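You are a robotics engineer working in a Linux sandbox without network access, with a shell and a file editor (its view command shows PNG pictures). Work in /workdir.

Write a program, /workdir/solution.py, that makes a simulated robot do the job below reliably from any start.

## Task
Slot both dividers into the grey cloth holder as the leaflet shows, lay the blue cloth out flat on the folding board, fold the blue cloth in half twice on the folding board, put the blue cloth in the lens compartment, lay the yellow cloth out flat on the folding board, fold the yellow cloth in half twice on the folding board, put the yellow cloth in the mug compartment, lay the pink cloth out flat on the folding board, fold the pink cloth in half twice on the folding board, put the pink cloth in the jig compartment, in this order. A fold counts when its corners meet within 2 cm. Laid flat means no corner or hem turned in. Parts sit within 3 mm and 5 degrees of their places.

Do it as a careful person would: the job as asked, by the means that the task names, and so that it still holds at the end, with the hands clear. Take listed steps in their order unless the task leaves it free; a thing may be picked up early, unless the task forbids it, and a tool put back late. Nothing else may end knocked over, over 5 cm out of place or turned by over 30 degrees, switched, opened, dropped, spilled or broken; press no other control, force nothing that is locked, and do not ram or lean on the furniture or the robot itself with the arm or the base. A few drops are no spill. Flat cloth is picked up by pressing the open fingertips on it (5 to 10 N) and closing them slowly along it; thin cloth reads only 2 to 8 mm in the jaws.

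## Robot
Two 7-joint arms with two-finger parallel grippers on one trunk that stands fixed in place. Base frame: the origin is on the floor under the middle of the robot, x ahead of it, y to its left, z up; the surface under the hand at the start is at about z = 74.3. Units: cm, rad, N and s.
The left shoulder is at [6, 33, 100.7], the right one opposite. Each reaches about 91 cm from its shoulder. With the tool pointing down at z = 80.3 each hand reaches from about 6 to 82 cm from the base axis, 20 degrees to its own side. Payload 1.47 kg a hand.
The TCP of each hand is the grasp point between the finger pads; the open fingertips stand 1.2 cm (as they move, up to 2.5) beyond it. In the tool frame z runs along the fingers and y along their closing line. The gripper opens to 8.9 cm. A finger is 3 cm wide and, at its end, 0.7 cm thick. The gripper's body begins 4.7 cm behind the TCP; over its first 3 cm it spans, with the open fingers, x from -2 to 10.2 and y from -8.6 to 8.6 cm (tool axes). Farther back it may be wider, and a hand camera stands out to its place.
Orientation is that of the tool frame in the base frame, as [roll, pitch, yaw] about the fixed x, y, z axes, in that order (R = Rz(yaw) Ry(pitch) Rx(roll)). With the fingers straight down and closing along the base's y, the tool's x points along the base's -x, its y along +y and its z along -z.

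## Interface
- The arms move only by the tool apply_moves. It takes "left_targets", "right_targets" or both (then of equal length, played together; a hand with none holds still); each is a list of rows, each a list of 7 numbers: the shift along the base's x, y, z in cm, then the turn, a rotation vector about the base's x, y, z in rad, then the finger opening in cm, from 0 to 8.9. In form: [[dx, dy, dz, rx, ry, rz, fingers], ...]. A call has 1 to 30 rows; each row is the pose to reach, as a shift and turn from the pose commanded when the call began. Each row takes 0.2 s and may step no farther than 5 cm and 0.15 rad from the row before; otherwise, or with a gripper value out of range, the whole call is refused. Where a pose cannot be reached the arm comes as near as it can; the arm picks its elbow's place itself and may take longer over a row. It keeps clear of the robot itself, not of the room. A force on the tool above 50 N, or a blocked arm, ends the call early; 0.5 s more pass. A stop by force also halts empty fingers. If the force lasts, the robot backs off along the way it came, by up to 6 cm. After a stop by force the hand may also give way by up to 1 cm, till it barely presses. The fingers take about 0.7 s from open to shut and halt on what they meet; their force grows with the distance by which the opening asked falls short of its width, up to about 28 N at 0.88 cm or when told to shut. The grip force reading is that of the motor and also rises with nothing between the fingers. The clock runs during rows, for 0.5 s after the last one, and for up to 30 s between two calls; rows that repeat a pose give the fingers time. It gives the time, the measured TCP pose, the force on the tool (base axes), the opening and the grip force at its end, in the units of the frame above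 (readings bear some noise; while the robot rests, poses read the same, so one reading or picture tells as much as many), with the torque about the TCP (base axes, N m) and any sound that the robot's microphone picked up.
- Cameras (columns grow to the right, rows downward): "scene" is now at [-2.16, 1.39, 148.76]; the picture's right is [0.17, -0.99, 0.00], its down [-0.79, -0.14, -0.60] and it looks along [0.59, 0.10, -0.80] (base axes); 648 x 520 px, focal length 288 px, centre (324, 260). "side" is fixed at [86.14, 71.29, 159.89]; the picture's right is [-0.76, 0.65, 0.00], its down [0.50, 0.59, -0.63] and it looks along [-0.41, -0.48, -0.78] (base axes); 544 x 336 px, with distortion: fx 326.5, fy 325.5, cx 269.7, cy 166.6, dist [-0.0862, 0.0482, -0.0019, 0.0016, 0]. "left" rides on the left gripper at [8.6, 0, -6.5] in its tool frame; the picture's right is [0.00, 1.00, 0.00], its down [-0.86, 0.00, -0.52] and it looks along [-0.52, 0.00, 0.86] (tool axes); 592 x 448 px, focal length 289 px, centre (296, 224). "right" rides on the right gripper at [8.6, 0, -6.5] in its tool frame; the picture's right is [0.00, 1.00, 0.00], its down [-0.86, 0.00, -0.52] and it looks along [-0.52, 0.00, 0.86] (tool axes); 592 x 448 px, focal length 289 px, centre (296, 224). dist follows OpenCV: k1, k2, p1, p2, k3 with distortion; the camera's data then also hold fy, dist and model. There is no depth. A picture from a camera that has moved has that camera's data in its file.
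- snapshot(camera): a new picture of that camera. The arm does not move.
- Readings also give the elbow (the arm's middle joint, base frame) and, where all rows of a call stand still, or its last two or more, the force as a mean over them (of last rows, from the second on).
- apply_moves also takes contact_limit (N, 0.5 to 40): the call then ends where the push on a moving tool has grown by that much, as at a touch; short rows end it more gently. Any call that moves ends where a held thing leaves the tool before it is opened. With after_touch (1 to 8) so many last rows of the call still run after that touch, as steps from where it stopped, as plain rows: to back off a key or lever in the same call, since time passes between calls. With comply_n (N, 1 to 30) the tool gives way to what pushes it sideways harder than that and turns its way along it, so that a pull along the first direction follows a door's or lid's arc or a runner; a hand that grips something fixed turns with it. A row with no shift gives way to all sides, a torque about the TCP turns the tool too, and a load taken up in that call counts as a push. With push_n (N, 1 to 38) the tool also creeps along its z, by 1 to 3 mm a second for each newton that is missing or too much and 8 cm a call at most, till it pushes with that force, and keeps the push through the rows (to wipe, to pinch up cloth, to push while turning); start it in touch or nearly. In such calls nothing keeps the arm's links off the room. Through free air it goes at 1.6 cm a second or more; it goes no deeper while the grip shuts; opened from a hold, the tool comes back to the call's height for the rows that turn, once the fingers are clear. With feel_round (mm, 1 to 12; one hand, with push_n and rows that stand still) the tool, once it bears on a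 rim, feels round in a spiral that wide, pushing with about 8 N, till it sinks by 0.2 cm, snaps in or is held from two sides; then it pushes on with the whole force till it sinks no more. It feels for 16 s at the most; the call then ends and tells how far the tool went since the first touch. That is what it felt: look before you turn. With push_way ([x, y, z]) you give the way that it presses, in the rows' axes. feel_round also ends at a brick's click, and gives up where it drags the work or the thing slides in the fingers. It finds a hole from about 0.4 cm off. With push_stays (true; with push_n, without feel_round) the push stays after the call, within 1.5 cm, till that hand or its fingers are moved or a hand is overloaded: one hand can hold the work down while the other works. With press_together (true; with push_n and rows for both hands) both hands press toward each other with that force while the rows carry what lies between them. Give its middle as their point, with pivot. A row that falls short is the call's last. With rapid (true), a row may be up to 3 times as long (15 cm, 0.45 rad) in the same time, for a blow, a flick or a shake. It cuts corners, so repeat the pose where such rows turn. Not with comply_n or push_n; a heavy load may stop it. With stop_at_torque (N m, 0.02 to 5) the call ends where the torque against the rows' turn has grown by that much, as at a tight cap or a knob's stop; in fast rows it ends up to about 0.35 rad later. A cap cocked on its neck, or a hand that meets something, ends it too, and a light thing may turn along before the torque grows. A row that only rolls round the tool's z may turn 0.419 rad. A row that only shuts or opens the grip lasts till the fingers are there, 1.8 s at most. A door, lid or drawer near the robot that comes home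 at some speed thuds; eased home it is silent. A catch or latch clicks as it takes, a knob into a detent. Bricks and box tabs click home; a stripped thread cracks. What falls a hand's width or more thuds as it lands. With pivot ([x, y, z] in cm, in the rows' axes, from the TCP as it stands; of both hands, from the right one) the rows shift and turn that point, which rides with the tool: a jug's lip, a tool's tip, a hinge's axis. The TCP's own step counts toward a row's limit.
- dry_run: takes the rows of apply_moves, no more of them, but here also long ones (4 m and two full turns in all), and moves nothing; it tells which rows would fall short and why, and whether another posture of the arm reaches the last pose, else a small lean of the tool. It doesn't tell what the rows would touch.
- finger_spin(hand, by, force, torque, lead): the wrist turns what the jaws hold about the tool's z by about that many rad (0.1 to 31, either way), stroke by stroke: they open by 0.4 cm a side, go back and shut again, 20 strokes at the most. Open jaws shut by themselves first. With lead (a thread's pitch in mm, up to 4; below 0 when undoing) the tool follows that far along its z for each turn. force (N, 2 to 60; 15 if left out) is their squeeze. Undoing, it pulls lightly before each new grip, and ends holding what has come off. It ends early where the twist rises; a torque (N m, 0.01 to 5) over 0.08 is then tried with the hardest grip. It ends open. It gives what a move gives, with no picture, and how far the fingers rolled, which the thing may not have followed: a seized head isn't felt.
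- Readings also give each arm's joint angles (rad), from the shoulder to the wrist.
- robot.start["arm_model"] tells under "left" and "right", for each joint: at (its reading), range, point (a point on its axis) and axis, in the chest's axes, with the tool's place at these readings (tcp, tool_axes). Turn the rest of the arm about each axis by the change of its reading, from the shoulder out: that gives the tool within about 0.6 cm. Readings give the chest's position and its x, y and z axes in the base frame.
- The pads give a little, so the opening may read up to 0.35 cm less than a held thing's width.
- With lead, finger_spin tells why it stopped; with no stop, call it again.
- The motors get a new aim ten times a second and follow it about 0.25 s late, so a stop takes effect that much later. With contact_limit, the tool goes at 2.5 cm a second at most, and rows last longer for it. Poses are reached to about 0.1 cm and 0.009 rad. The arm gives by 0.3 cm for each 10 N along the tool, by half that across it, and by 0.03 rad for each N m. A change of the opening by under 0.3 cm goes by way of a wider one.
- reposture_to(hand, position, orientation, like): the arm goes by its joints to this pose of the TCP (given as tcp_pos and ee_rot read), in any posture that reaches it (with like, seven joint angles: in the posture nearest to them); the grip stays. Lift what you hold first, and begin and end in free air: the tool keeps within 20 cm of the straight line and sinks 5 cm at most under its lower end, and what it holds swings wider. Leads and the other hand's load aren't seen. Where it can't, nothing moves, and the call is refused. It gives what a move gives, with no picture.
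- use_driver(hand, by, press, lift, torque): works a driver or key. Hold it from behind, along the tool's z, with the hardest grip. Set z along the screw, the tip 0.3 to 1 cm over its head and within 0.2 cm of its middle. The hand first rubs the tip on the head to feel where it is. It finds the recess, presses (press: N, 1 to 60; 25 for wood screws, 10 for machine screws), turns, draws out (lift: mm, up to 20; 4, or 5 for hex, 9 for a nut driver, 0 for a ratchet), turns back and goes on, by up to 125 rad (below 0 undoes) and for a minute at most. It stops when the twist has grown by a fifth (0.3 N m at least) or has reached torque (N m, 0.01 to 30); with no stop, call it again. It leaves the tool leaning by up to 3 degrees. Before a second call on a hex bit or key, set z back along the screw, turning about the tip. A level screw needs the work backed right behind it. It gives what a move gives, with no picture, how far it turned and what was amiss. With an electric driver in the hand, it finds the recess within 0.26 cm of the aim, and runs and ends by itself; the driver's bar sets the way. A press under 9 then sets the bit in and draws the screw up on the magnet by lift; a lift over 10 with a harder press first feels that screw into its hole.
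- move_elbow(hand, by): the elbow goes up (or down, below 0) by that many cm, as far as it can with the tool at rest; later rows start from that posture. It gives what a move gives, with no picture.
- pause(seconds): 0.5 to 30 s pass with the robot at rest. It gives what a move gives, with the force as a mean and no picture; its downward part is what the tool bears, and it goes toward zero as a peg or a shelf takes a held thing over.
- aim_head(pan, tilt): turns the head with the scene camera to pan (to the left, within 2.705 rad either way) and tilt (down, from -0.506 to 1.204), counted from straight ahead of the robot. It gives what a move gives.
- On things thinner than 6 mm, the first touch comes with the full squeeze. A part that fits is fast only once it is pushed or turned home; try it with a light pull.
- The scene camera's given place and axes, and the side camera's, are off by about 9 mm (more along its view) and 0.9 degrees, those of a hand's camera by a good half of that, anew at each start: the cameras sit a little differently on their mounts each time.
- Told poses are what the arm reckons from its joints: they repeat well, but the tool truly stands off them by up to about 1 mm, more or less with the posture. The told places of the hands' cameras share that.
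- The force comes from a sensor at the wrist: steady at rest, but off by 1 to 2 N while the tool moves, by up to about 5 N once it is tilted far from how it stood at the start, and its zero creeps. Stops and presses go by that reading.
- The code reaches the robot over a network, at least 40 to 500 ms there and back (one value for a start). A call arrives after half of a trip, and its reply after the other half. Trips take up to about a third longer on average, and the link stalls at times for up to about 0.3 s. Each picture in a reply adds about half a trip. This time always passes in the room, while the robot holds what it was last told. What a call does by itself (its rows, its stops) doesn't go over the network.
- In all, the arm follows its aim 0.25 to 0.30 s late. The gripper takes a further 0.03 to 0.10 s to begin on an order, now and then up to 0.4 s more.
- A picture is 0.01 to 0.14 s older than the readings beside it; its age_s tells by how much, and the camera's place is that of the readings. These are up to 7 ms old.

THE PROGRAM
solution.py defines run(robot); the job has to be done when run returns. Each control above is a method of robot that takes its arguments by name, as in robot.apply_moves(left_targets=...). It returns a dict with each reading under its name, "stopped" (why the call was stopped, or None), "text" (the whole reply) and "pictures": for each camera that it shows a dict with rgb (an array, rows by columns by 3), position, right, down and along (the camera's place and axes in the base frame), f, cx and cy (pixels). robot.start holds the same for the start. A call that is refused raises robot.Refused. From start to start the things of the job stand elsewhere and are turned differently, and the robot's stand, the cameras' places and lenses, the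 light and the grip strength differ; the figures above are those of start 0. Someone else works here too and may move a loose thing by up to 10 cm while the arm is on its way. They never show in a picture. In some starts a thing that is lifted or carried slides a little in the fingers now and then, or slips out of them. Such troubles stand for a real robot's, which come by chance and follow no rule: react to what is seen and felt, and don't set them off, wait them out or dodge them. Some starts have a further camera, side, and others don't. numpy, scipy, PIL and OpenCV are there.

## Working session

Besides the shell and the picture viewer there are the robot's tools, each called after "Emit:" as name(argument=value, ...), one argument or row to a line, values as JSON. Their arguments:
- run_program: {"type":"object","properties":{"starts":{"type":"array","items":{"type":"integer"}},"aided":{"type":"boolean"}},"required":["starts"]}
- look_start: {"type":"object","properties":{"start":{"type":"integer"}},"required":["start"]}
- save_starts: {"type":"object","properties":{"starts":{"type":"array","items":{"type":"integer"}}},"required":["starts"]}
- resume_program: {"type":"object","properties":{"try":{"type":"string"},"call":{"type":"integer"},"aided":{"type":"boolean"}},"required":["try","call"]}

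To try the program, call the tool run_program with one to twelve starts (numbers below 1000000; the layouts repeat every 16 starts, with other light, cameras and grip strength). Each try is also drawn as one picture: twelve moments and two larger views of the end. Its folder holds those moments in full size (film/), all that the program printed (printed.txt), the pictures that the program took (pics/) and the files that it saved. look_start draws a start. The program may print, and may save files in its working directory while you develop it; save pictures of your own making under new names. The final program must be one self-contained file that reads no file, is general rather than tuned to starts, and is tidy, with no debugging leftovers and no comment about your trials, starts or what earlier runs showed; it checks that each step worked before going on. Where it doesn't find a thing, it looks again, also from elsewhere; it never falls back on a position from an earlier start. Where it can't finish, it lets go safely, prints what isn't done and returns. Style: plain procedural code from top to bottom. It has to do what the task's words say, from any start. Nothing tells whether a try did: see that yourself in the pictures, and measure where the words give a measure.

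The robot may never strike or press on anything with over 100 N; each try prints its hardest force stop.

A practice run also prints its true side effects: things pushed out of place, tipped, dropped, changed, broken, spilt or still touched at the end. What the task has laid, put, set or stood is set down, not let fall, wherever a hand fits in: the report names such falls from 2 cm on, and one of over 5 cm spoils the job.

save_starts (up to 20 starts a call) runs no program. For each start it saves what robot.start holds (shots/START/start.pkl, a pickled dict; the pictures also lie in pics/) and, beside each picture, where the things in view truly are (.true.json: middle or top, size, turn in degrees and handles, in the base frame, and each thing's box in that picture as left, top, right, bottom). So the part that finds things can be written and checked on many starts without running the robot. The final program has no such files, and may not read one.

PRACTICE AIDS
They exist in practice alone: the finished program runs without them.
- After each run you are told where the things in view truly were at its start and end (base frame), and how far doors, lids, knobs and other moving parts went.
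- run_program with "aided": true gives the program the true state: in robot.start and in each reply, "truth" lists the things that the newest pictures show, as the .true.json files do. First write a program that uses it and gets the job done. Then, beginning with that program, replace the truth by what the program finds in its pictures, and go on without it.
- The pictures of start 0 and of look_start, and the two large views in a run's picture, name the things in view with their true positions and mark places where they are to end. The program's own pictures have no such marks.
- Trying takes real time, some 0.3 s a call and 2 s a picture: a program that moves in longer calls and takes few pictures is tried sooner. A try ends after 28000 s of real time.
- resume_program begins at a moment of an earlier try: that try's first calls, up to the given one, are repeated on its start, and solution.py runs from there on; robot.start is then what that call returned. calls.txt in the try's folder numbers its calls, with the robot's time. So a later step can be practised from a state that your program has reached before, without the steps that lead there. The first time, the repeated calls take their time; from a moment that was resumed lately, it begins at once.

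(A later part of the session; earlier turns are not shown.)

Emit:
run_program(
  starts=[176,177,178,179,180,181,182,183,186,189,190,191],
  aided=true,
)

```text
start 176: the program ran to its end; ended at 1648 s after 790 calls; force stops 0; side effects: none; picture: runs/051_start176/film.png
truly, at the start (base frame, cm): green divider middle [69.0, 13.5, 76.6], turned -90.0 degrees; orange divider middle [73.0, 13.5, 76.6], turned -90.0 degrees; blue cloth middle [42.8, 45.5, 75.4], its own corners [[48.0, 37.5, 75.8], [54.5, 53.0, 74.2], [35.3, 55.5, 74.1], [33.3, 38.0, 74.4]], 47% lying open; folding board top [50.0, 13.5, 74.3], turned 90.0 degrees; lens compartment top [43.9, -14.9, 74.4], turned 90.0 degrees; yellow cloth middle [54.8, 43.5, 75.5], its own corners [[49.5, 34.4, 74.1], [58.7, 34.6, 74.1], [60.0, 50.8, 74.1], [49.6, 49.1, 74.1]], 31% lying open; mug compartment top [43.9, -32.1, 74.4], turned 90.0 degrees; pink cloth middle [71.2, 47.3, 75.2], its own corners [[81.6, 38.4, 74.7], [78.9, 58.6, 74.1], [64.5, 56.0, 74.1], [61.1, 38.2, 74.1]], 51% lying open; jig compartment top [61.1, -14.9, 74.4], turned 90.0 degrees
truly, at the end (base frame, cm): green divider middle [52.5, -23.5, 76.6], turned -90.0 degrees; orange divider middle [52.5, -23.4, 76.6], turned -180.0 degrees; blue cloth middle [50.8, 12.7, 74.6], its own corners [[39.4, -1.4, 74.8], [37.7, 22.9, 75.2], [62.0, 26.4, 74.5], [62.4, 2.4, 75.0]], 94% lying open; folding board top [50.0, 13.5, 74.3], turned 90.0 degrees; lens compartment top [43.9, -14.9, 74.4], turned 90.0 degrees; yellow cloth middle [54.9, 43.4, 75.4], its own corners [[51.3, 33.9, 74.1], [59.3, 34.2, 74.1], [60.0, 50.8, 74.1], [49.6, 49.1, 74.1]], 32% lying open; mug compartment top [43.9, -32.1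, 74.4], turned 90.0 degrees; pink cloth middle [71.2, 47.3, 75.2], its own corners [[81.6, 38.4, 74.7], [78.9, 58.6, 74.1], [64.5, 56.0, 74.1], [61.1, 38.2, 74.1]], 51% lying open; jig compartment top [61.1, -14.9, 74.4], turned 90.0 degrees; leaflet middle [88.6, 15.2, 87.3], turned -96.0 degrees
Stopped, as time. Not done: lay out, fold and stow the blue cloth; lay out, fold and stow the yellow cloth; lay out, fold and stow the pink cloth

start 177: the program ran to its end; ended at 1628 s after 689 calls; force stops 0; side effects: none; picture: runs/051_start177/film.png
truly, at the start (base frame, cm): green divider middle [69.0, -1.5, 76.6], turned -90.0 degrees; orange divider middle [77.2, 0.6, 76.2], turned -89.0 degrees; blue cloth middle [42.3, 26.5, 75.4], its own corners [[49.4, 18.2, 74.1], [53.6, 33.0, 77.0], [33.2, 36.2, 74.1], [31.7, 15.2, 74.2]], 53% lying open; folding board top [50.0, -1.5, 74.3], turned 90.0 degrees; lens compartment top [43.9, -29.9, 74.4], turned 90.0 degrees; yellow cloth middle [54.8, 28.5, 75.5], its own corners [[49.1, 19.6, 74.1], [58.7, 19.6, 74.1], [60.0, 35.8, 74.1], [49.7, 34.2, 74.1]], 31% lying open; mug compartment top [43.9, -47.1, 74.4], turned 90.0 degrees; pink cloth middle [73.5, 33.3, 74.1], its own corners [[85.0, 18.2, 74.1], [88.5, 43.9, 74.2], [62.5, 47.7, 74.1], [59.8, 22.5, 76.7]], 100% lying open; jig compartment top [61.1, -29.9, 74.4], turned 90.0 degrees
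truly, at the end (base frame, cm): green divider middle [52.5, -38.6, 76.6], turned 90.0 degrees; orange divider middle [52.5, -38.5, 76.6], turned -180.0 degrees; blue cloth middle [43.0, -30.2, 75.1], its own corners [[37.0, -23.7, 74.8], [37.2, -24.1, 74.8], [37.1, -24.5, 74.5], [37.9, -24.1, 75.5]], 26% lying open; folding board top [50.0, -1.5, 74.3], turned 90.0 degrees; lens compartment top [43.9, -29.9, 74.4], turned 90.0 degrees; yellow cloth middle [43.7, -47.8, 75.5], its own corners [[37.1, -42.5, 74.7], [37.5, -42.6, 74.5], [37.6, -42.5, 75.0], [37.7, -42.3, 75.0]], 25% lying open; mug compartment top [43.9, -47.1, 74.4], turned 90.0 degrees; pink cloth middle [60.7, -30.7, 74.9], its own corners [[55.1, -37.2, 74.8], [56.4, -35.0, 75.4], [55.3, -37.3, 74.8], [54.8, -37.3, 74.5]], 27% lying open; jig compartment top [61.1, -29.9, 74.4], turned 90.0 degrees
Stopped, as time. Not done: lay out, fold and stow the pink cloth

start 178: the program ran to its end; ended at 1614 s after 774 calls; force stops 0; side effects: none; picture: runs/051_start178/film.png
truly, at the start (base frame, cm): green divider middle [59.0, -21.5, 76.6], turned -90.0 degrees; orange divider middle [63.0, -21.5, 76.6], turned -90.0 degrees; blue cloth middle [33.3, 11.3, 75.5], its own corners [[40.1, 2.5, 77.0], [45.5, 19.4, 74.2], [25.6, 20.7, 74.1], [27.1, 0.8, 74.3]], 44% lying open; folding board top [40.0, -21.5, 74.3], turned 90.0 degrees; lens compartment top [33.9, -49.9, 74.4], turned 90.0 degrees; yellow cloth middle [44.8, 8.5, 75.5], its own corners [[39.1, -0.5, 74.1], [48.6, -0.4, 74.1], [50.0, 15.8, 74.1], [39.6, 14.1, 74.1]], 31% lying open; mug compartment top [33.9, -67.1, 74.4], turned 90.0 degrees; pink cloth middle [63.1, 11.5, 74.2], its own corners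 [[75.2, -3.1, 74.1], [77.8, 22.6, 74.2], [51.7, 25.6, 74.1], [49.7, 0.0, 76.1]], 100% lying open; jig compartment top [51.1, -49.9, 74.4], turned 90.0 degrees; leaflet middle [75.1, -25.8, 87.3], turned -92.0 degrees
truly, at the end (base frame, cm): green divider middle [42.4, -58.6, 76.6], turned -90.0 degrees; orange divider middle [42.4, -58.6, 76.6], turned 180.0 degrees; blue cloth middle [33.6, -51.4, 74.9], its own corners [[27.5, -45.7, 75.9], [27.9, -45.5, 74.9], [27.1, -45.5, 74.8], [27.5, -45.3, 74.6]], 27% lying open; folding board top [40.0, -21.5, 74.3], turned 90.0 degrees; lens compartment top [33.9, -49.9, 74.4], turned 90.0 degrees; yellow cloth middle [40.1, -19.6, 74.9], its own corners [[49.0, -8.3, 75.7], [51.4, -11.3, 74.6], [43.3, -35.6, 74.8], [26.1, -18.2, 75.4]], 65% lying open; mug compartment top [33.9, -67.1, 74.4], turned 90.0 degrees; pink cloth middle [63.1, 11.5, 74.1], its own corners [[75.2, -3.1, 74.1], [77.8, 22.6, 74.2], [51.7, 25.6, 74.1], [49.3, -0.3, 74.4]], 100% lying open; jig compartment top [51.1, -49.9, 74.4], turned 90.0 degrees
Stopped, as time. Not done: lay out, fold and stow the yellow cloth; lay out, fold and stow the pink cloth

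start 179: the program ran to its end; ended at 1660 s after 715 calls; force stops 0; side effects: none; picture: runs/051_start179/film.png
truly, at the start (base frame, cm): green divider middle [69.0, 13.5, 76.6], turned -90.0 degrees; orange divider middle [73.0, 13.5, 76.6], turned -90.0 degrees; blue cloth middle [42.8, 45.9, 75.4], its own corners [[47.7, 38.7, 76.7], [53.7, 54.8, 75.2], [37.6, 56.3, 75.1], [38.0, 34.4, 74.3]], 50% lying open; folding board top [50.0, 13.5, 74.3], turned 90.0 degrees; lens compartment top [43.9, -14.9, 74.4], turned 90.0 degrees; yellow cloth middle [54.8, 43.5, 75.5], its own corners [[49.6, 34.4, 74.1], [58.7, 34.6, 74.1], [60.0, 50.8, 74.1], [49.6, 49.2, 74.1]], 31% lying open; mug compartment top [43.9, -32.1, 74.4], turned 90.0 degrees; pink cloth middle [70.2, 43.5, 75.2], its own corners [[80.6, 34.5, 74.7], [76.8, 54.3, 74.1], [62.3, 52.9, 74.1], [60.2, 34.3, 74.1]], 51% lying open; jig compartment top [61.1, -14.9, 74.4], turned 90.0 degrees
truly, at the end (base frame, cm): green divider middle [52.5, -23.5, 76.6], turned -90.0 degrees; orange divider middle [52.5, -23.5, 76.6], turned 180.0 degrees; blue cloth middle [43.6, -15.6, 74.9], its own corners [[37.3, -9.8, 74.5], [37.8, -9.9, 74.7], [37.0, -10.0, 74.6], [37.5, -9.8, 75.7]], 27% lying open; folding board top [50.0, 13.5, 74.3], turned 90.0 degrees; lens compartment top [43.9, -14.9, 74.4], turned 90.0 degrees; yellow cloth middle [50.2, 14.7, 74.7], its own corners [[55.7, 1.7, 74.5], [56.8, 26.8, 74.6], [56.5, 27.2, 74.4], [55.5, 1.4, 74.4]], 51% lying open; mug compartment top [43.9, -32.1, 74.4], turned 90.0 degrees; pink cloth middle [70.2, 43.4, 75.2], its own corners [[80.7, 34.5, 74.7], [76.8, 54.3, 74.1], [61.8, 53.1, 74.1], [64.9, 33.4, 74.1]],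 52% lying open; jig compartment top [61.1, -14.9, 74.4], turned 90.0 degrees; leaflet middle [88.7, 12.5, 87.3], turned -96.0 degrees
Stopped, as time. Not done: lay out, fold and stow the yellow cloth; lay out, fold and stow the pink cloth

start 180: the program ran to its end; ended at 1644 s after 771 calls; force stops 0; side effects: none; picture: runs/051_start180/film.png
truly, at the start (base frame, cm): green divider middle [64.0, -6.5, 76.6], turned -90.0 degrees; orange divider middle [67.9, -6.8, 76.6], turned -90.0 degrees; blue cloth middle [35.3, 20.9, 75.2], its own corners [[38.3, 11.7, 74.1], [44.9, 29.6, 76.2], [28.0, 30.6, 74.1], [25.9, 11.8, 74.3]], 50% lying open; folding board top [45.0, -6.5, 74.3], turned 90.0 degrees; lens compartment top [38.9, -34.9, 74.4], turned 90.0 degrees; yellow cloth middle [49.8, 23.5, 75.5], its own corners [[44.6, 14.4, 74.1], [53.7, 14.6, 74.1], [55.0, 30.8, 74.1], [44.6, 29.2, 74.1]], 31% lying open; mug compartment top [38.9, -52.1, 74.4], turned 90.0 degrees; pink cloth middle [69.0, 25.9, 74.1], its own corners [[83.0, 12.9, 74.1], [82.2, 38.8, 74.2], [55.9, 38.3, 74.1], [56.7, 12.6, 74.2]], 100% lying open; jig compartment top [56.1, -34.9, 74.4], turned 90.0 degrees
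truly, at the end (base frame, cm): green divider middle [47.5, -43.5, 76.6], turned -90.0 degrees; orange divider middle [47.5, -43.5, 76.6], turned -180.0 degrees; blue cloth middle [37.7, -34.4, 75.2], its own corners [[31.9, -28.1, 74.7], [31.8, -28.4, 74.5], [31.4, -29.5, 74.5], [32.3, -28.7, 75.7]], 26% lying open; folding board top [45.0, -6.5, 74.3], turned 90.0 degrees; lens compartment top [38.9, -34.9, 74.4], turned 90.0 degrees; yellow cloth middle [45.9, -3.9, 74.6], its own corners [[34.1, 10.0, 74.4], [34.5, -12.3, 74.9], [57.5, -17.5, 74.5], [57.0, 6.3, 75.7]], 95% lying open; mug compartment top [38.9, -52.1, 74.4], turned 90.0 degrees; pink cloth middle [69.0, 25.8, 74.1], its own corners [[83.0, 12.9, 74.1], [82.2, 38.8, 74.2], [55.9, 38.3, 74.1], [57.0, 12.3, 74.4]], 100% lying open; jig compartment top [56.1, -34.9, 74.4], turned 90.0 degrees; leaflet middle [82.6, -12.2, 87.3], turned -94.0 degrees
Stopped, as time. Not done: lay out, fold and stow the yellow cloth; lay out, fold and stow the pink cloth

start 181: the program ran to its end; ended at 1635 s after 715 calls; force stops 0; side effects: none; picture: runs/051_start181/film.png
truly, at the start (base frame, cm): green divider middle [64.0, 3.5, 76.6], turned -90.0 degrees; orange divider middle [68.0, 3.5, 76.6], turned -90.0 degrees; blue cloth middle [35.7, 30.4, 75.4], its own corners [[42.7, 25.4, 74.1], [43.9, 39.6, 76.7], [27.9, 39.2, 74.1], [29.2, 20.8, 74.1]], 44% lying open; folding board top [45.0, 3.5, 74.3], turned 90.0 degrees; lens compartment top [38.9, -24.9, 74.4], turned 90.0 degrees; yellow cloth middle [49.8, 33.5, 75.5], its own corners [[44.1, 24.6, 74.1], [53.7, 24.6, 74.1], [55.0, 40.8, 74.1], [44.6, 39.2, 74.1]], 31% lying open; mug compartment top [38.9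, -42.1, 74.4], turned 90.0 degrees; pink cloth middle [65.0, 32.4, 75.5], its own corners [[60.4, 24.3, 74.1], [67.0, 21.6, 74.2], [68.9, 42.8, 74.3], [59.6, 39.9, 74.1]], 32% lying open; jig compartment top [56.1, -24.9, 74.4], turned 90.0 degrees
truly, at the end (base frame, cm): green divider middle [47.5, -33.5, 76.6], turned -90.0 degrees; orange divider middle [47.6, -33.5, 76.6], turned -180.0 degrees; blue cloth middle [44.4, 4.5, 74.5], its own corners [[31.4, 18.1, 74.4], [56.8, 17.6, 74.4], [57.2, -8.1, 74.4], [32.6, -7.1, 74.4]], 100% lying open; folding board top [45.0, 3.5, 74.3], turned 90.0 degrees; lens compartment top [38.9, -24.9, 74.4], turned 90.0 degrees; yellow cloth middle [49.7, 33.4, 75.4], its own corners [[46.3, 23.5, 74.1], [54.0, 24.6, 74.1], [55.0, 40.9, 74.1], [44.4, 39.0, 74.1]], 32% lying open; mug compartment top [38.9, -42.1, 74.4], turned 90.0 degrees; pink cloth middle [65.0, 32.4, 75.5], its own corners [[60.4, 24.3, 74.1], [67.0, 21.6, 74.2], [68.9, 42.8, 74.3], [59.6, 39.9, 74.1]], 32% lying open; jig compartment top [56.1, -24.9, 74.4], turned 90.0 degrees; leaflet middle [82.9, -2.6, 87.3], turned -90.0 degrees
Stopped, as time. Not done: lay out, fold and stow the blue cloth; lay out, fold and stow the yellow cloth; lay out, fold and stow the pink cloth

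start 182: the program ran to its end; ended at 1665 s after 795 calls; force stops 0; side effects: none; picture: runs/051_start182/film.png
truly, at the start (base frame, cm): green divider middle [69.0, 3.5, 76.6], turned -90.0 degrees; orange divider middle [73.0, 3.5, 76.6], turned -90.0 degrees; blue cloth middle [42.0, 37.3, 75.3], its own corners [[48.7, 29.6, 74.1], [53.2, 46.7, 74.4], [34.3, 47.1, 76.3], [33.0, 29.3, 74.4]], 50% lying open; folding board top [50.0, 3.5, 74.3], turned 90.0 degrees; lens compartment top [43.9, -24.9, 74.4], turned 90.0 degrees; yellow cloth middle [54.8, 33.5, 75.5], its own corners [[49.1, 24.6, 74.1], [58.7, 24.6, 74.1], [60.0, 40.8, 74.1], [49.6, 39.2, 74.1]], 31% lying open; mug compartment top [43.9, -42.1, 74.4], turned 90.0 degrees; pink cloth middle [73.8, 37.7, 75.2], its own corners [[82.4, 28.5, 74.1], [82.1, 48.1, 74.1], [66.2, 46.8, 74.1], [63.6, 29.1, 74.1]], 50% lying open; jig compartment top [61.1, -24.9, 74.4], turned 90.0 degrees
truly, at the end (base frame, cm): green divider middle [52.5, -33.5, 76.6], turned -90.0 degrees; orange divider middle [52.6, -33.5, 76.6], turned 180.0 degrees; blue cloth middle [50.3, 4.6, 74.8], its own corners [[57.1, 17.6, 74.4], [55.6, 17.8, 74.6], [56.3, -7.4, 74.6], [56.0, -8.5, 74.4]], 51% lying open; folding board top [50.0, 3.5, 74.3], turned 90.0 degrees; lens compartment top [43.9, -24.9, 74.4], turned 90.0 degrees; yellow cloth middle [55.0, 33.3, 75.4], its own corners [[53.6, 23.0, 74.1], [59.1, 24.1, 74.1], [60.0, 41.0, 74.1], [49.3, 38.9, 74.1]], 32% lying open; mug compartment top [43.9, -42.1, 74.4], turned 90.0 degrees; pink cloth middle [73.8, 37.7, 75.2], its own corners [[82.4, 28.5, 74.1], [82.1, 48.1, 74.1], [66.2, 46.8, 74.1], [63.6, 29.1, 74.1]], 50%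 lying open; jig compartment top [61.1, -24.9, 74.4], turned 90.0 degrees; leaflet middle [89.3, 7.5, 87.3], turned -89.0 degrees
Stopped, as time. Not done: lay out, fold and stow the blue cloth; lay out, fold and stow the yellow cloth; lay out, fold and stow the pink cloth

start 183: the program ran to its end; ended at 1621 s after 670 calls; force stops 0; side effects: none; picture: runs/051_start183/film.png
truly, at the start (base frame, cm): green divider middle [64.0, -1.5, 76.6], turned -90.0 degrees; orange divider middle [68.0, -1.5, 76.6], turned -90.0 degrees; blue cloth middle [37.6, 30.0, 75.6], its own corners [[44.1, 23.2, 76.3], [49.0, 38.5, 75.2], [30.2, 40.3, 75.3], [29.0, 19.4, 74.8]], 44% lying open; folding board top [45.0, -1.5, 74.3], turned 90.0 degrees; lens compartment top [38.9, -29.9, 74.4], turned 90.0 degrees; yellow cloth middle [49.8, 28.5, 75.5], its own corners [[44.1, 19.5, 74.1], [53.7, 19.6, 74.1], [55.0, 35.8, 74.1], [44.6, 34.2, 74.1]], 31% lying open; mug compartment top [38.9, -47.1, 74.4], turned 90.0 degrees; pink cloth middle [67.1, 31.9, 75.2], its own corners [[75.2, 23.7, 74.6], [74.8, 41.8, 74.1], [57.6, 40.5, 74.1], [57.9, 22.5, 74.1]], 47% lying open; jig compartment top [56.1, -29.9, 74.4], turned 90.0 degrees; leaflet middle [81.4, 4.8, 87.3], turned -89.0 degrees
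truly, at the end (base frame, cm): green divider middle [47.5, -38.5, 76.6], turned -90.0 degrees; orange divider middle [47.5, -38.5, 76.6], turned 180.0 degrees; blue cloth middle [38.7, -30.9, 74.9], its own corners [[32.5, -24.3, 75.8], [32.1, -25.5, 75.0], [32.0, -25.7, 74.9], [33.0, -24.9, 74.5]], 28% lying open; folding board top [45.0, -1.5, 74.3], turned 90.0 degrees; lens compartment top [38.9, -29.9, 74.4], turned 90.0 degrees; yellow cloth middle [35.5, -0.3, 75.5], its own corners [[34.3, -11.9, 74.6], [36.6, 0.3, 76.8], [38.8, 7.8, 75.9], [37.5, 5.2, 77.0]], 29% lying open; mug compartment top [38.9, -47.1, 74.4], turned 90.0 degrees; pink cloth middle [67.1, 31.7, 75.2], its own corners [[75.2, 23.7, 74.6], [74.8, 41.8, 74.1], [57.5, 40.6, 74.1], [59.8, 20.5, 74.1]], 48% lying open; jig compartment top [56.1, -29.9, 74.4], turned 90.0 degrees
Stopped, as time. Not done: lay out, fold and stow the yellow cloth; lay out, fold and stow the pink cloth

start 186: the program ran to its end; ended at 1615 s after 777 calls; force stops 0; side effects: none; picture: runs/051_start186/film.png
truly, at the start (base frame, cm): green divider middle [64.0, 3.5, 76.6], turned -90.0 degrees; orange divider middle [70.3, 3.2, 76.2], turned -91.0 degrees; blue cloth middle [38.0, 36.1, 75.3], its own corners [[45.8, 27.2, 76.0], [50.5, 44.3, 74.7], [31.5, 46.6, 74.1], [31.0, 23.9, 74.8]], 52% lying open; folding board top [45.0, 3.5, 74.3], turned 90.0 degrees; lens compartment top [38.9, -24.9, 74.4], turned 90.0 degrees; yellow cloth middle [49.8, 33.5, 75.5], its own corners [[44.0, 24.5, 74.1], [53.7, 24.6, 74.1], [55.0, 40.8, 74.1], [44.6, 39.2, 74.1]], 31% lying open; mug compartment top [38.9, -42.1, 74.4], turned 90.0 degrees; pink cloth middle [65.2, 35.1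, 75.3], its own corners [[73.9, 25.0, 74.1], [73.3, 45.7, 74.1], [57.3, 44.5, 74.1], [55.6, 27.6, 74.1]], 50% lying open; jig compartment top [56.1, -24.9, 74.4], turned 90.0 degrees
truly, at the end (base frame, cm): green divider middle [47.5, -33.5, 76.6], turned -90.0 degrees; orange divider middle [47.5, -33.5, 76.6], turned -180.0 degrees; blue cloth middle [37.9, -23.6, 75.1], its own corners [[31.9, -18.4, 75.5], [31.9, -18.1, 74.8], [31.9, -18.2, 74.5], [32.7, -18.9, 75.7]], 26% lying open; folding board top [45.0, 3.5, 74.3], turned 90.0 degrees; lens compartment top [38.9, -24.9, 74.4], turned 90.0 degrees; yellow cloth middle [51.2, 3.3, 74.7], its own corners [[58.7, -9.4, 74.4], [57.4, -9.2, 74.9], [56.5, 16.1, 74.8], [55.7, 16.4, 74.9]], 50% lying open; mug compartment top [38.9, -42.1, 74.4], turned 90.0 degrees; pink cloth middle [65.0, 35.0, 75.2], its own corners [[73.9, 25.0, 74.1], [73.3, 45.7, 74.1], [56.9, 44.6, 74.1], [55.5, 25.1, 74.1]], 53% lying open; jig compartment top [56.1, -24.9, 74.4], turned 90.0 degrees; leaflet middle [82.4, 2.1, 87.3], turned -89.0 degrees
Stopped, as time. Not done: lay out, fold and stow the yellow cloth; lay out, fold and stow the pink cloth

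start 189: the program ran to its end; ended at 1622 s after 714 calls; force stops 0; side effects: none; picture: runs/051_start189/film.png
truly, at the start (base frame, cm): green divider middle [59.0, -31.5, 76.6], turned -90.0 degrees; orange divider middle [63.0, -31.5, 76.6], turned -90.0 degrees; blue cloth middle [34.0, 3.1, 75.6], its own corners [[41.7, -4.7, 76.8], [45.8, 12.1, 74.1], [25.0, 10.7, 75.1], [26.9, -10.1, 74.3]], 52% lying open; folding board top [40.0, -31.5, 74.3], turned 90.0 degrees; lens compartment top [33.9, -59.9, 74.4], turned 90.0 degrees; yellow cloth middle [44.8, -1.5, 75.5], its own corners [[39.0, -10.4, 74.1], [48.7, -10.4, 74.1], [50.0, 5.8, 74.1], [39.6, 4.2, 74.1]], 31% lying open; mug compartment top [33.9, -77.1, 74.4], turned 90.0 degrees; pink cloth middle [60.9, 2.4, 75.3], its own corners [[67.2, -5.4, 75.4], [72.3, 10.6, 74.1], [51.2, 9.8, 74.4], [50.9, -7.6, 74.1]], 48% lying open; jig compartment top [51.1, -59.9, 74.4], turned 90.0 degrees; leaflet middle [79.0, -22.8, 87.3], turned -83.0 degrees
truly, at the end (base frame, cm): green divider middle [42.5, -68.5, 76.6], turned -90.0 degrees; orange divider middle [42.5, -68.5, 76.6], turned -180.0 degrees; blue cloth middle [48.6, -31.5, 75.3], its own corners [[46.7, -24.5, 76.3], [44.3, -25.8, 75.5], [46.4, -34.8, 74.5], [41.6, -38.5, 75.1]], 29% lying open; folding board top [40.0, -31.5, 74.3], turned 90.0 degrees; lens compartment top [33.9, -59.9, 74.4], turned 90.0 degrees; yellow cloth middle [45.1, -2.2, 75.4], its own corners [[43.2, -12.4, 74.3], [50.5, -11.9, 74.1], [50.0, 5.9, 74.1], [38.4, 1.7, 74.1]], 32% lying open; mug compartment top [33.9, -77.1, 74.4], turned 90.0 degrees; pink cloth middle [60.9, 2.4, 75.3], its own corners [[67.2, -5.4, 75.4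], [72.3, 10.6, 74.1], [51.2, 9.8, 74.4], [51.0, -7.6, 74.1]], 48% lying open; jig compartment top [51.1, -59.9, 74.4], turned 90.0 degrees; leaflet middle [79.0, -22.8, 87.3], turned -83.0 degrees
Stopped, as time. Not done: lay out, fold and stow the blue cloth; lay out, fold and stow the yellow cloth; lay out, fold and stow the pink cloth

start 190: the program ran to its end; ended at 1509 s after 725 calls; force stops 0; side effects: none; picture: runs/051_start190/film.png
truly, at the start (base frame, cm): green divider middle [69.0, 8.5, 76.6], turned -90.0 degrees; orange divider middle [73.0, 8.5, 76.6], turned -90.0 degrees; blue cloth middle [44.8, 41.0, 75.8], its own corners [[53.0, 32.8, 74.2], [53.5, 50.0, 76.5], [38.2, 51.1, 74.1], [38.3, 29.9, 74.1]], 46% lying open; folding board top [50.0, 8.5, 74.3], turned 90.0 degrees; lens compartment top [43.9, -19.9, 74.4], turned 90.0 degrees; yellow cloth middle [54.8, 38.5, 75.5], its own corners [[49.7, 29.2, 74.1], [58.7, 29.6, 74.1], [60.0, 45.8, 74.1], [49.6, 44.2, 74.1]], 31% lying open; mug compartment top [43.9, -37.1, 74.4], turned 90.0 degrees; pink cloth middle [73.5, 41.4, 74.1], its own corners [[89.7, 31.4, 74.1], [83.7, 56.6, 74.2], [58.4, 50.8, 75.1], [63.9, 26.1, 74.2]], 100% lying open; jig compartment top [61.1, -19.9, 74.4], turned 90.0 degrees
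truly, at the end (base frame, cm): green divider middle [52.5, -28.5, 76.6], turned -90.0 degrees; orange divider middle [52.4, -28.5, 76.6], turned -180.0 degrees; blue cloth middle [43.7, -20.7, 74.9], its own corners [[37.6, -14.5, 75.8], [37.0, -15.8, 75.1], [37.3, -15.6, 75.0], [38.0, -14.5, 75.1]], 27% lying open; folding board top [50.0, 8.5, 74.3], turned 90.0 degrees; lens compartment top [43.9, -19.9, 74.4], turned 90.0 degrees; yellow cloth middle [43.2, -37.6, 75.0], its own corners [[37.0, -31.2, 74.9], [38.2, -31.4, 75.3], [37.0, -31.4, 74.5], [37.2, -31.5, 74.7]], 28% lying open; mug compartment top [43.9, -37.1, 74.4], turned 90.0 degrees; pink cloth middle [60.6, -20.8, 74.8], its own corners [[54.9, -27.4, 74.7], [54.8, -27.2, 74.5], [55.3, -26.7, 75.3], [54.8, -27.1, 74.9]], 26% lying open; jig compartment top [61.1, -19.9, 74.4], turned 90.0 degrees

start 191: the program ran to its end; ended at 1614 s after 725 calls; force stops 0; side effects: none; picture: runs/051_start191/film.png
truly, at the start (base frame, cm): green divider middle [74.0, 2.9, 76.6], turned -90.0 degrees; orange divider middle [78.0, 3.5, 76.6], turned -90.0 degrees; blue cloth middle [50.0, 34.2, 76.0], its own corners [[56.5, 25.9, 74.1], [60.2, 42.3, 75.9], [43.0, 44.4, 76.2], [41.4, 22.9, 74.1]], 49% lying open; folding board top [55.0, 3.5, 74.3], turned 90.0 degrees; lens compartment top [48.9, -24.9, 74.4], turned 90.0 degrees; yellow cloth middle [59.8, 33.5, 75.5], its own corners [[54.3, 24.5, 74.1], [63.7, 24.6, 74.1], [65.0, 40.8, 74.1], [54.6, 39.2, 74.1]], 31% lying open; mug compartment top [48.9, -42.1, 74.4], turned 90.0 degrees; pink cloth middle [75.5, 34.7, 75.2], its own corners [[86.0, 25.6, 74.7], [84.2, 45.5, 74.1], [66.3, 43.2, 74.1], [67.4,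 24.5, 74.1]], 51% lying open; jig compartment top [66.1, -24.9, 74.4], turned 90.0 degrees
truly, at the end (base frame, cm): green divider middle [57.5, -33.5, 76.6], turned -90.0 degrees; orange divider middle [57.5, -33.4, 76.6], turned -180.0 degrees; blue cloth middle [48.1, -25.3, 75.0], its own corners [[42.1, -18.6, 74.6], [46.4, -20.4, 75.5], [42.9, -19.1, 74.7], [42.4, -19.2, 74.5]], 27% lying open; folding board top [55.0, 3.5, 74.3], turned 90.0 degrees; lens compartment top [48.9, -24.9, 74.4], turned 90.0 degrees; yellow cloth middle [63.1, 3.1, 75.1], its own corners [[56.9, -5.4, 74.4], [55.5, 9.0, 74.4], [59.6, 10.1, 76.0], [63.6, -4.1, 78.4]], 30% lying open; mug compartment top [48.9, -42.1, 74.4], turned 90.0 degrees; pink cloth middle [75.6, 34.3, 75.2], its own corners [[86.1, 25.6, 74.7], [84.2, 45.5, 74.1], [66.1, 43.1, 74.1], [71.9, 21.7, 74.1]], 55% lying open; jig compartment top [66.1, -24.9, 74.4], turned 90.0 degrees; leaflet middle [93.3, 3.6, 87.3], turned -81.0 degrees
Stopped, as time. Not done: lay out, fold and stow the yellow cloth; lay out, fold and stow the pink cloth
```

```bash
cd /workdir && ls && wc -l src/*.py
```

```text
__pycache__
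af.py
all.py
at.sh
cc.py
cg.py
colstat.py
d1.py
d10.py
d11.py
d12.py
d13.py
d14.py
d2.py
d3.py
d4.py
d40.py
d40b.py
d5.py
d6.py
d7.py
d8.py
d9.py
ed.py
exp
f1.py
f1m.py
f2.py
fin.py
first.py
flat.py
flat2.py
gl.py
hg.py
kn.py
last.sh
lc.py
lg.py
lk.py
looks.py
m39.py
marks.py
mk.py
mk.sh
mont.py
off.py
pics
pics.py
pid.py
pp.py
res.py
runs
s36.py
s38.py
s40.py
seq.py
shape.py
shots
sl.py
solution.py
src
src_017
src_018
src_025
src_035
src_036
src_038
src_040
src_042
src_045
src_046
src_048
src_049
src_050
st.py
stages.py
start0
t1.py
t10.py
t11.py
t12.py
t13.py
t2.py
t3.py
t4.py
t5.py
t6.py
t7.py
t8.py
t9.py
t_cal.py
t_cal2.py
u.py
undefined.py
view
zo.py
zoom.py
zs.py
zs1.py
zz.py
  116 src/00_head.py
  132 src/10_motion.py
   89 src/20_camera.py
  216 src/30_survey.py
  323 src/40_dividers.py
  171 src/45_outline.py
  482 src/50_cloth.py
  268 src/60_fold.py
   44 src/99_run.py
 1841 total
```

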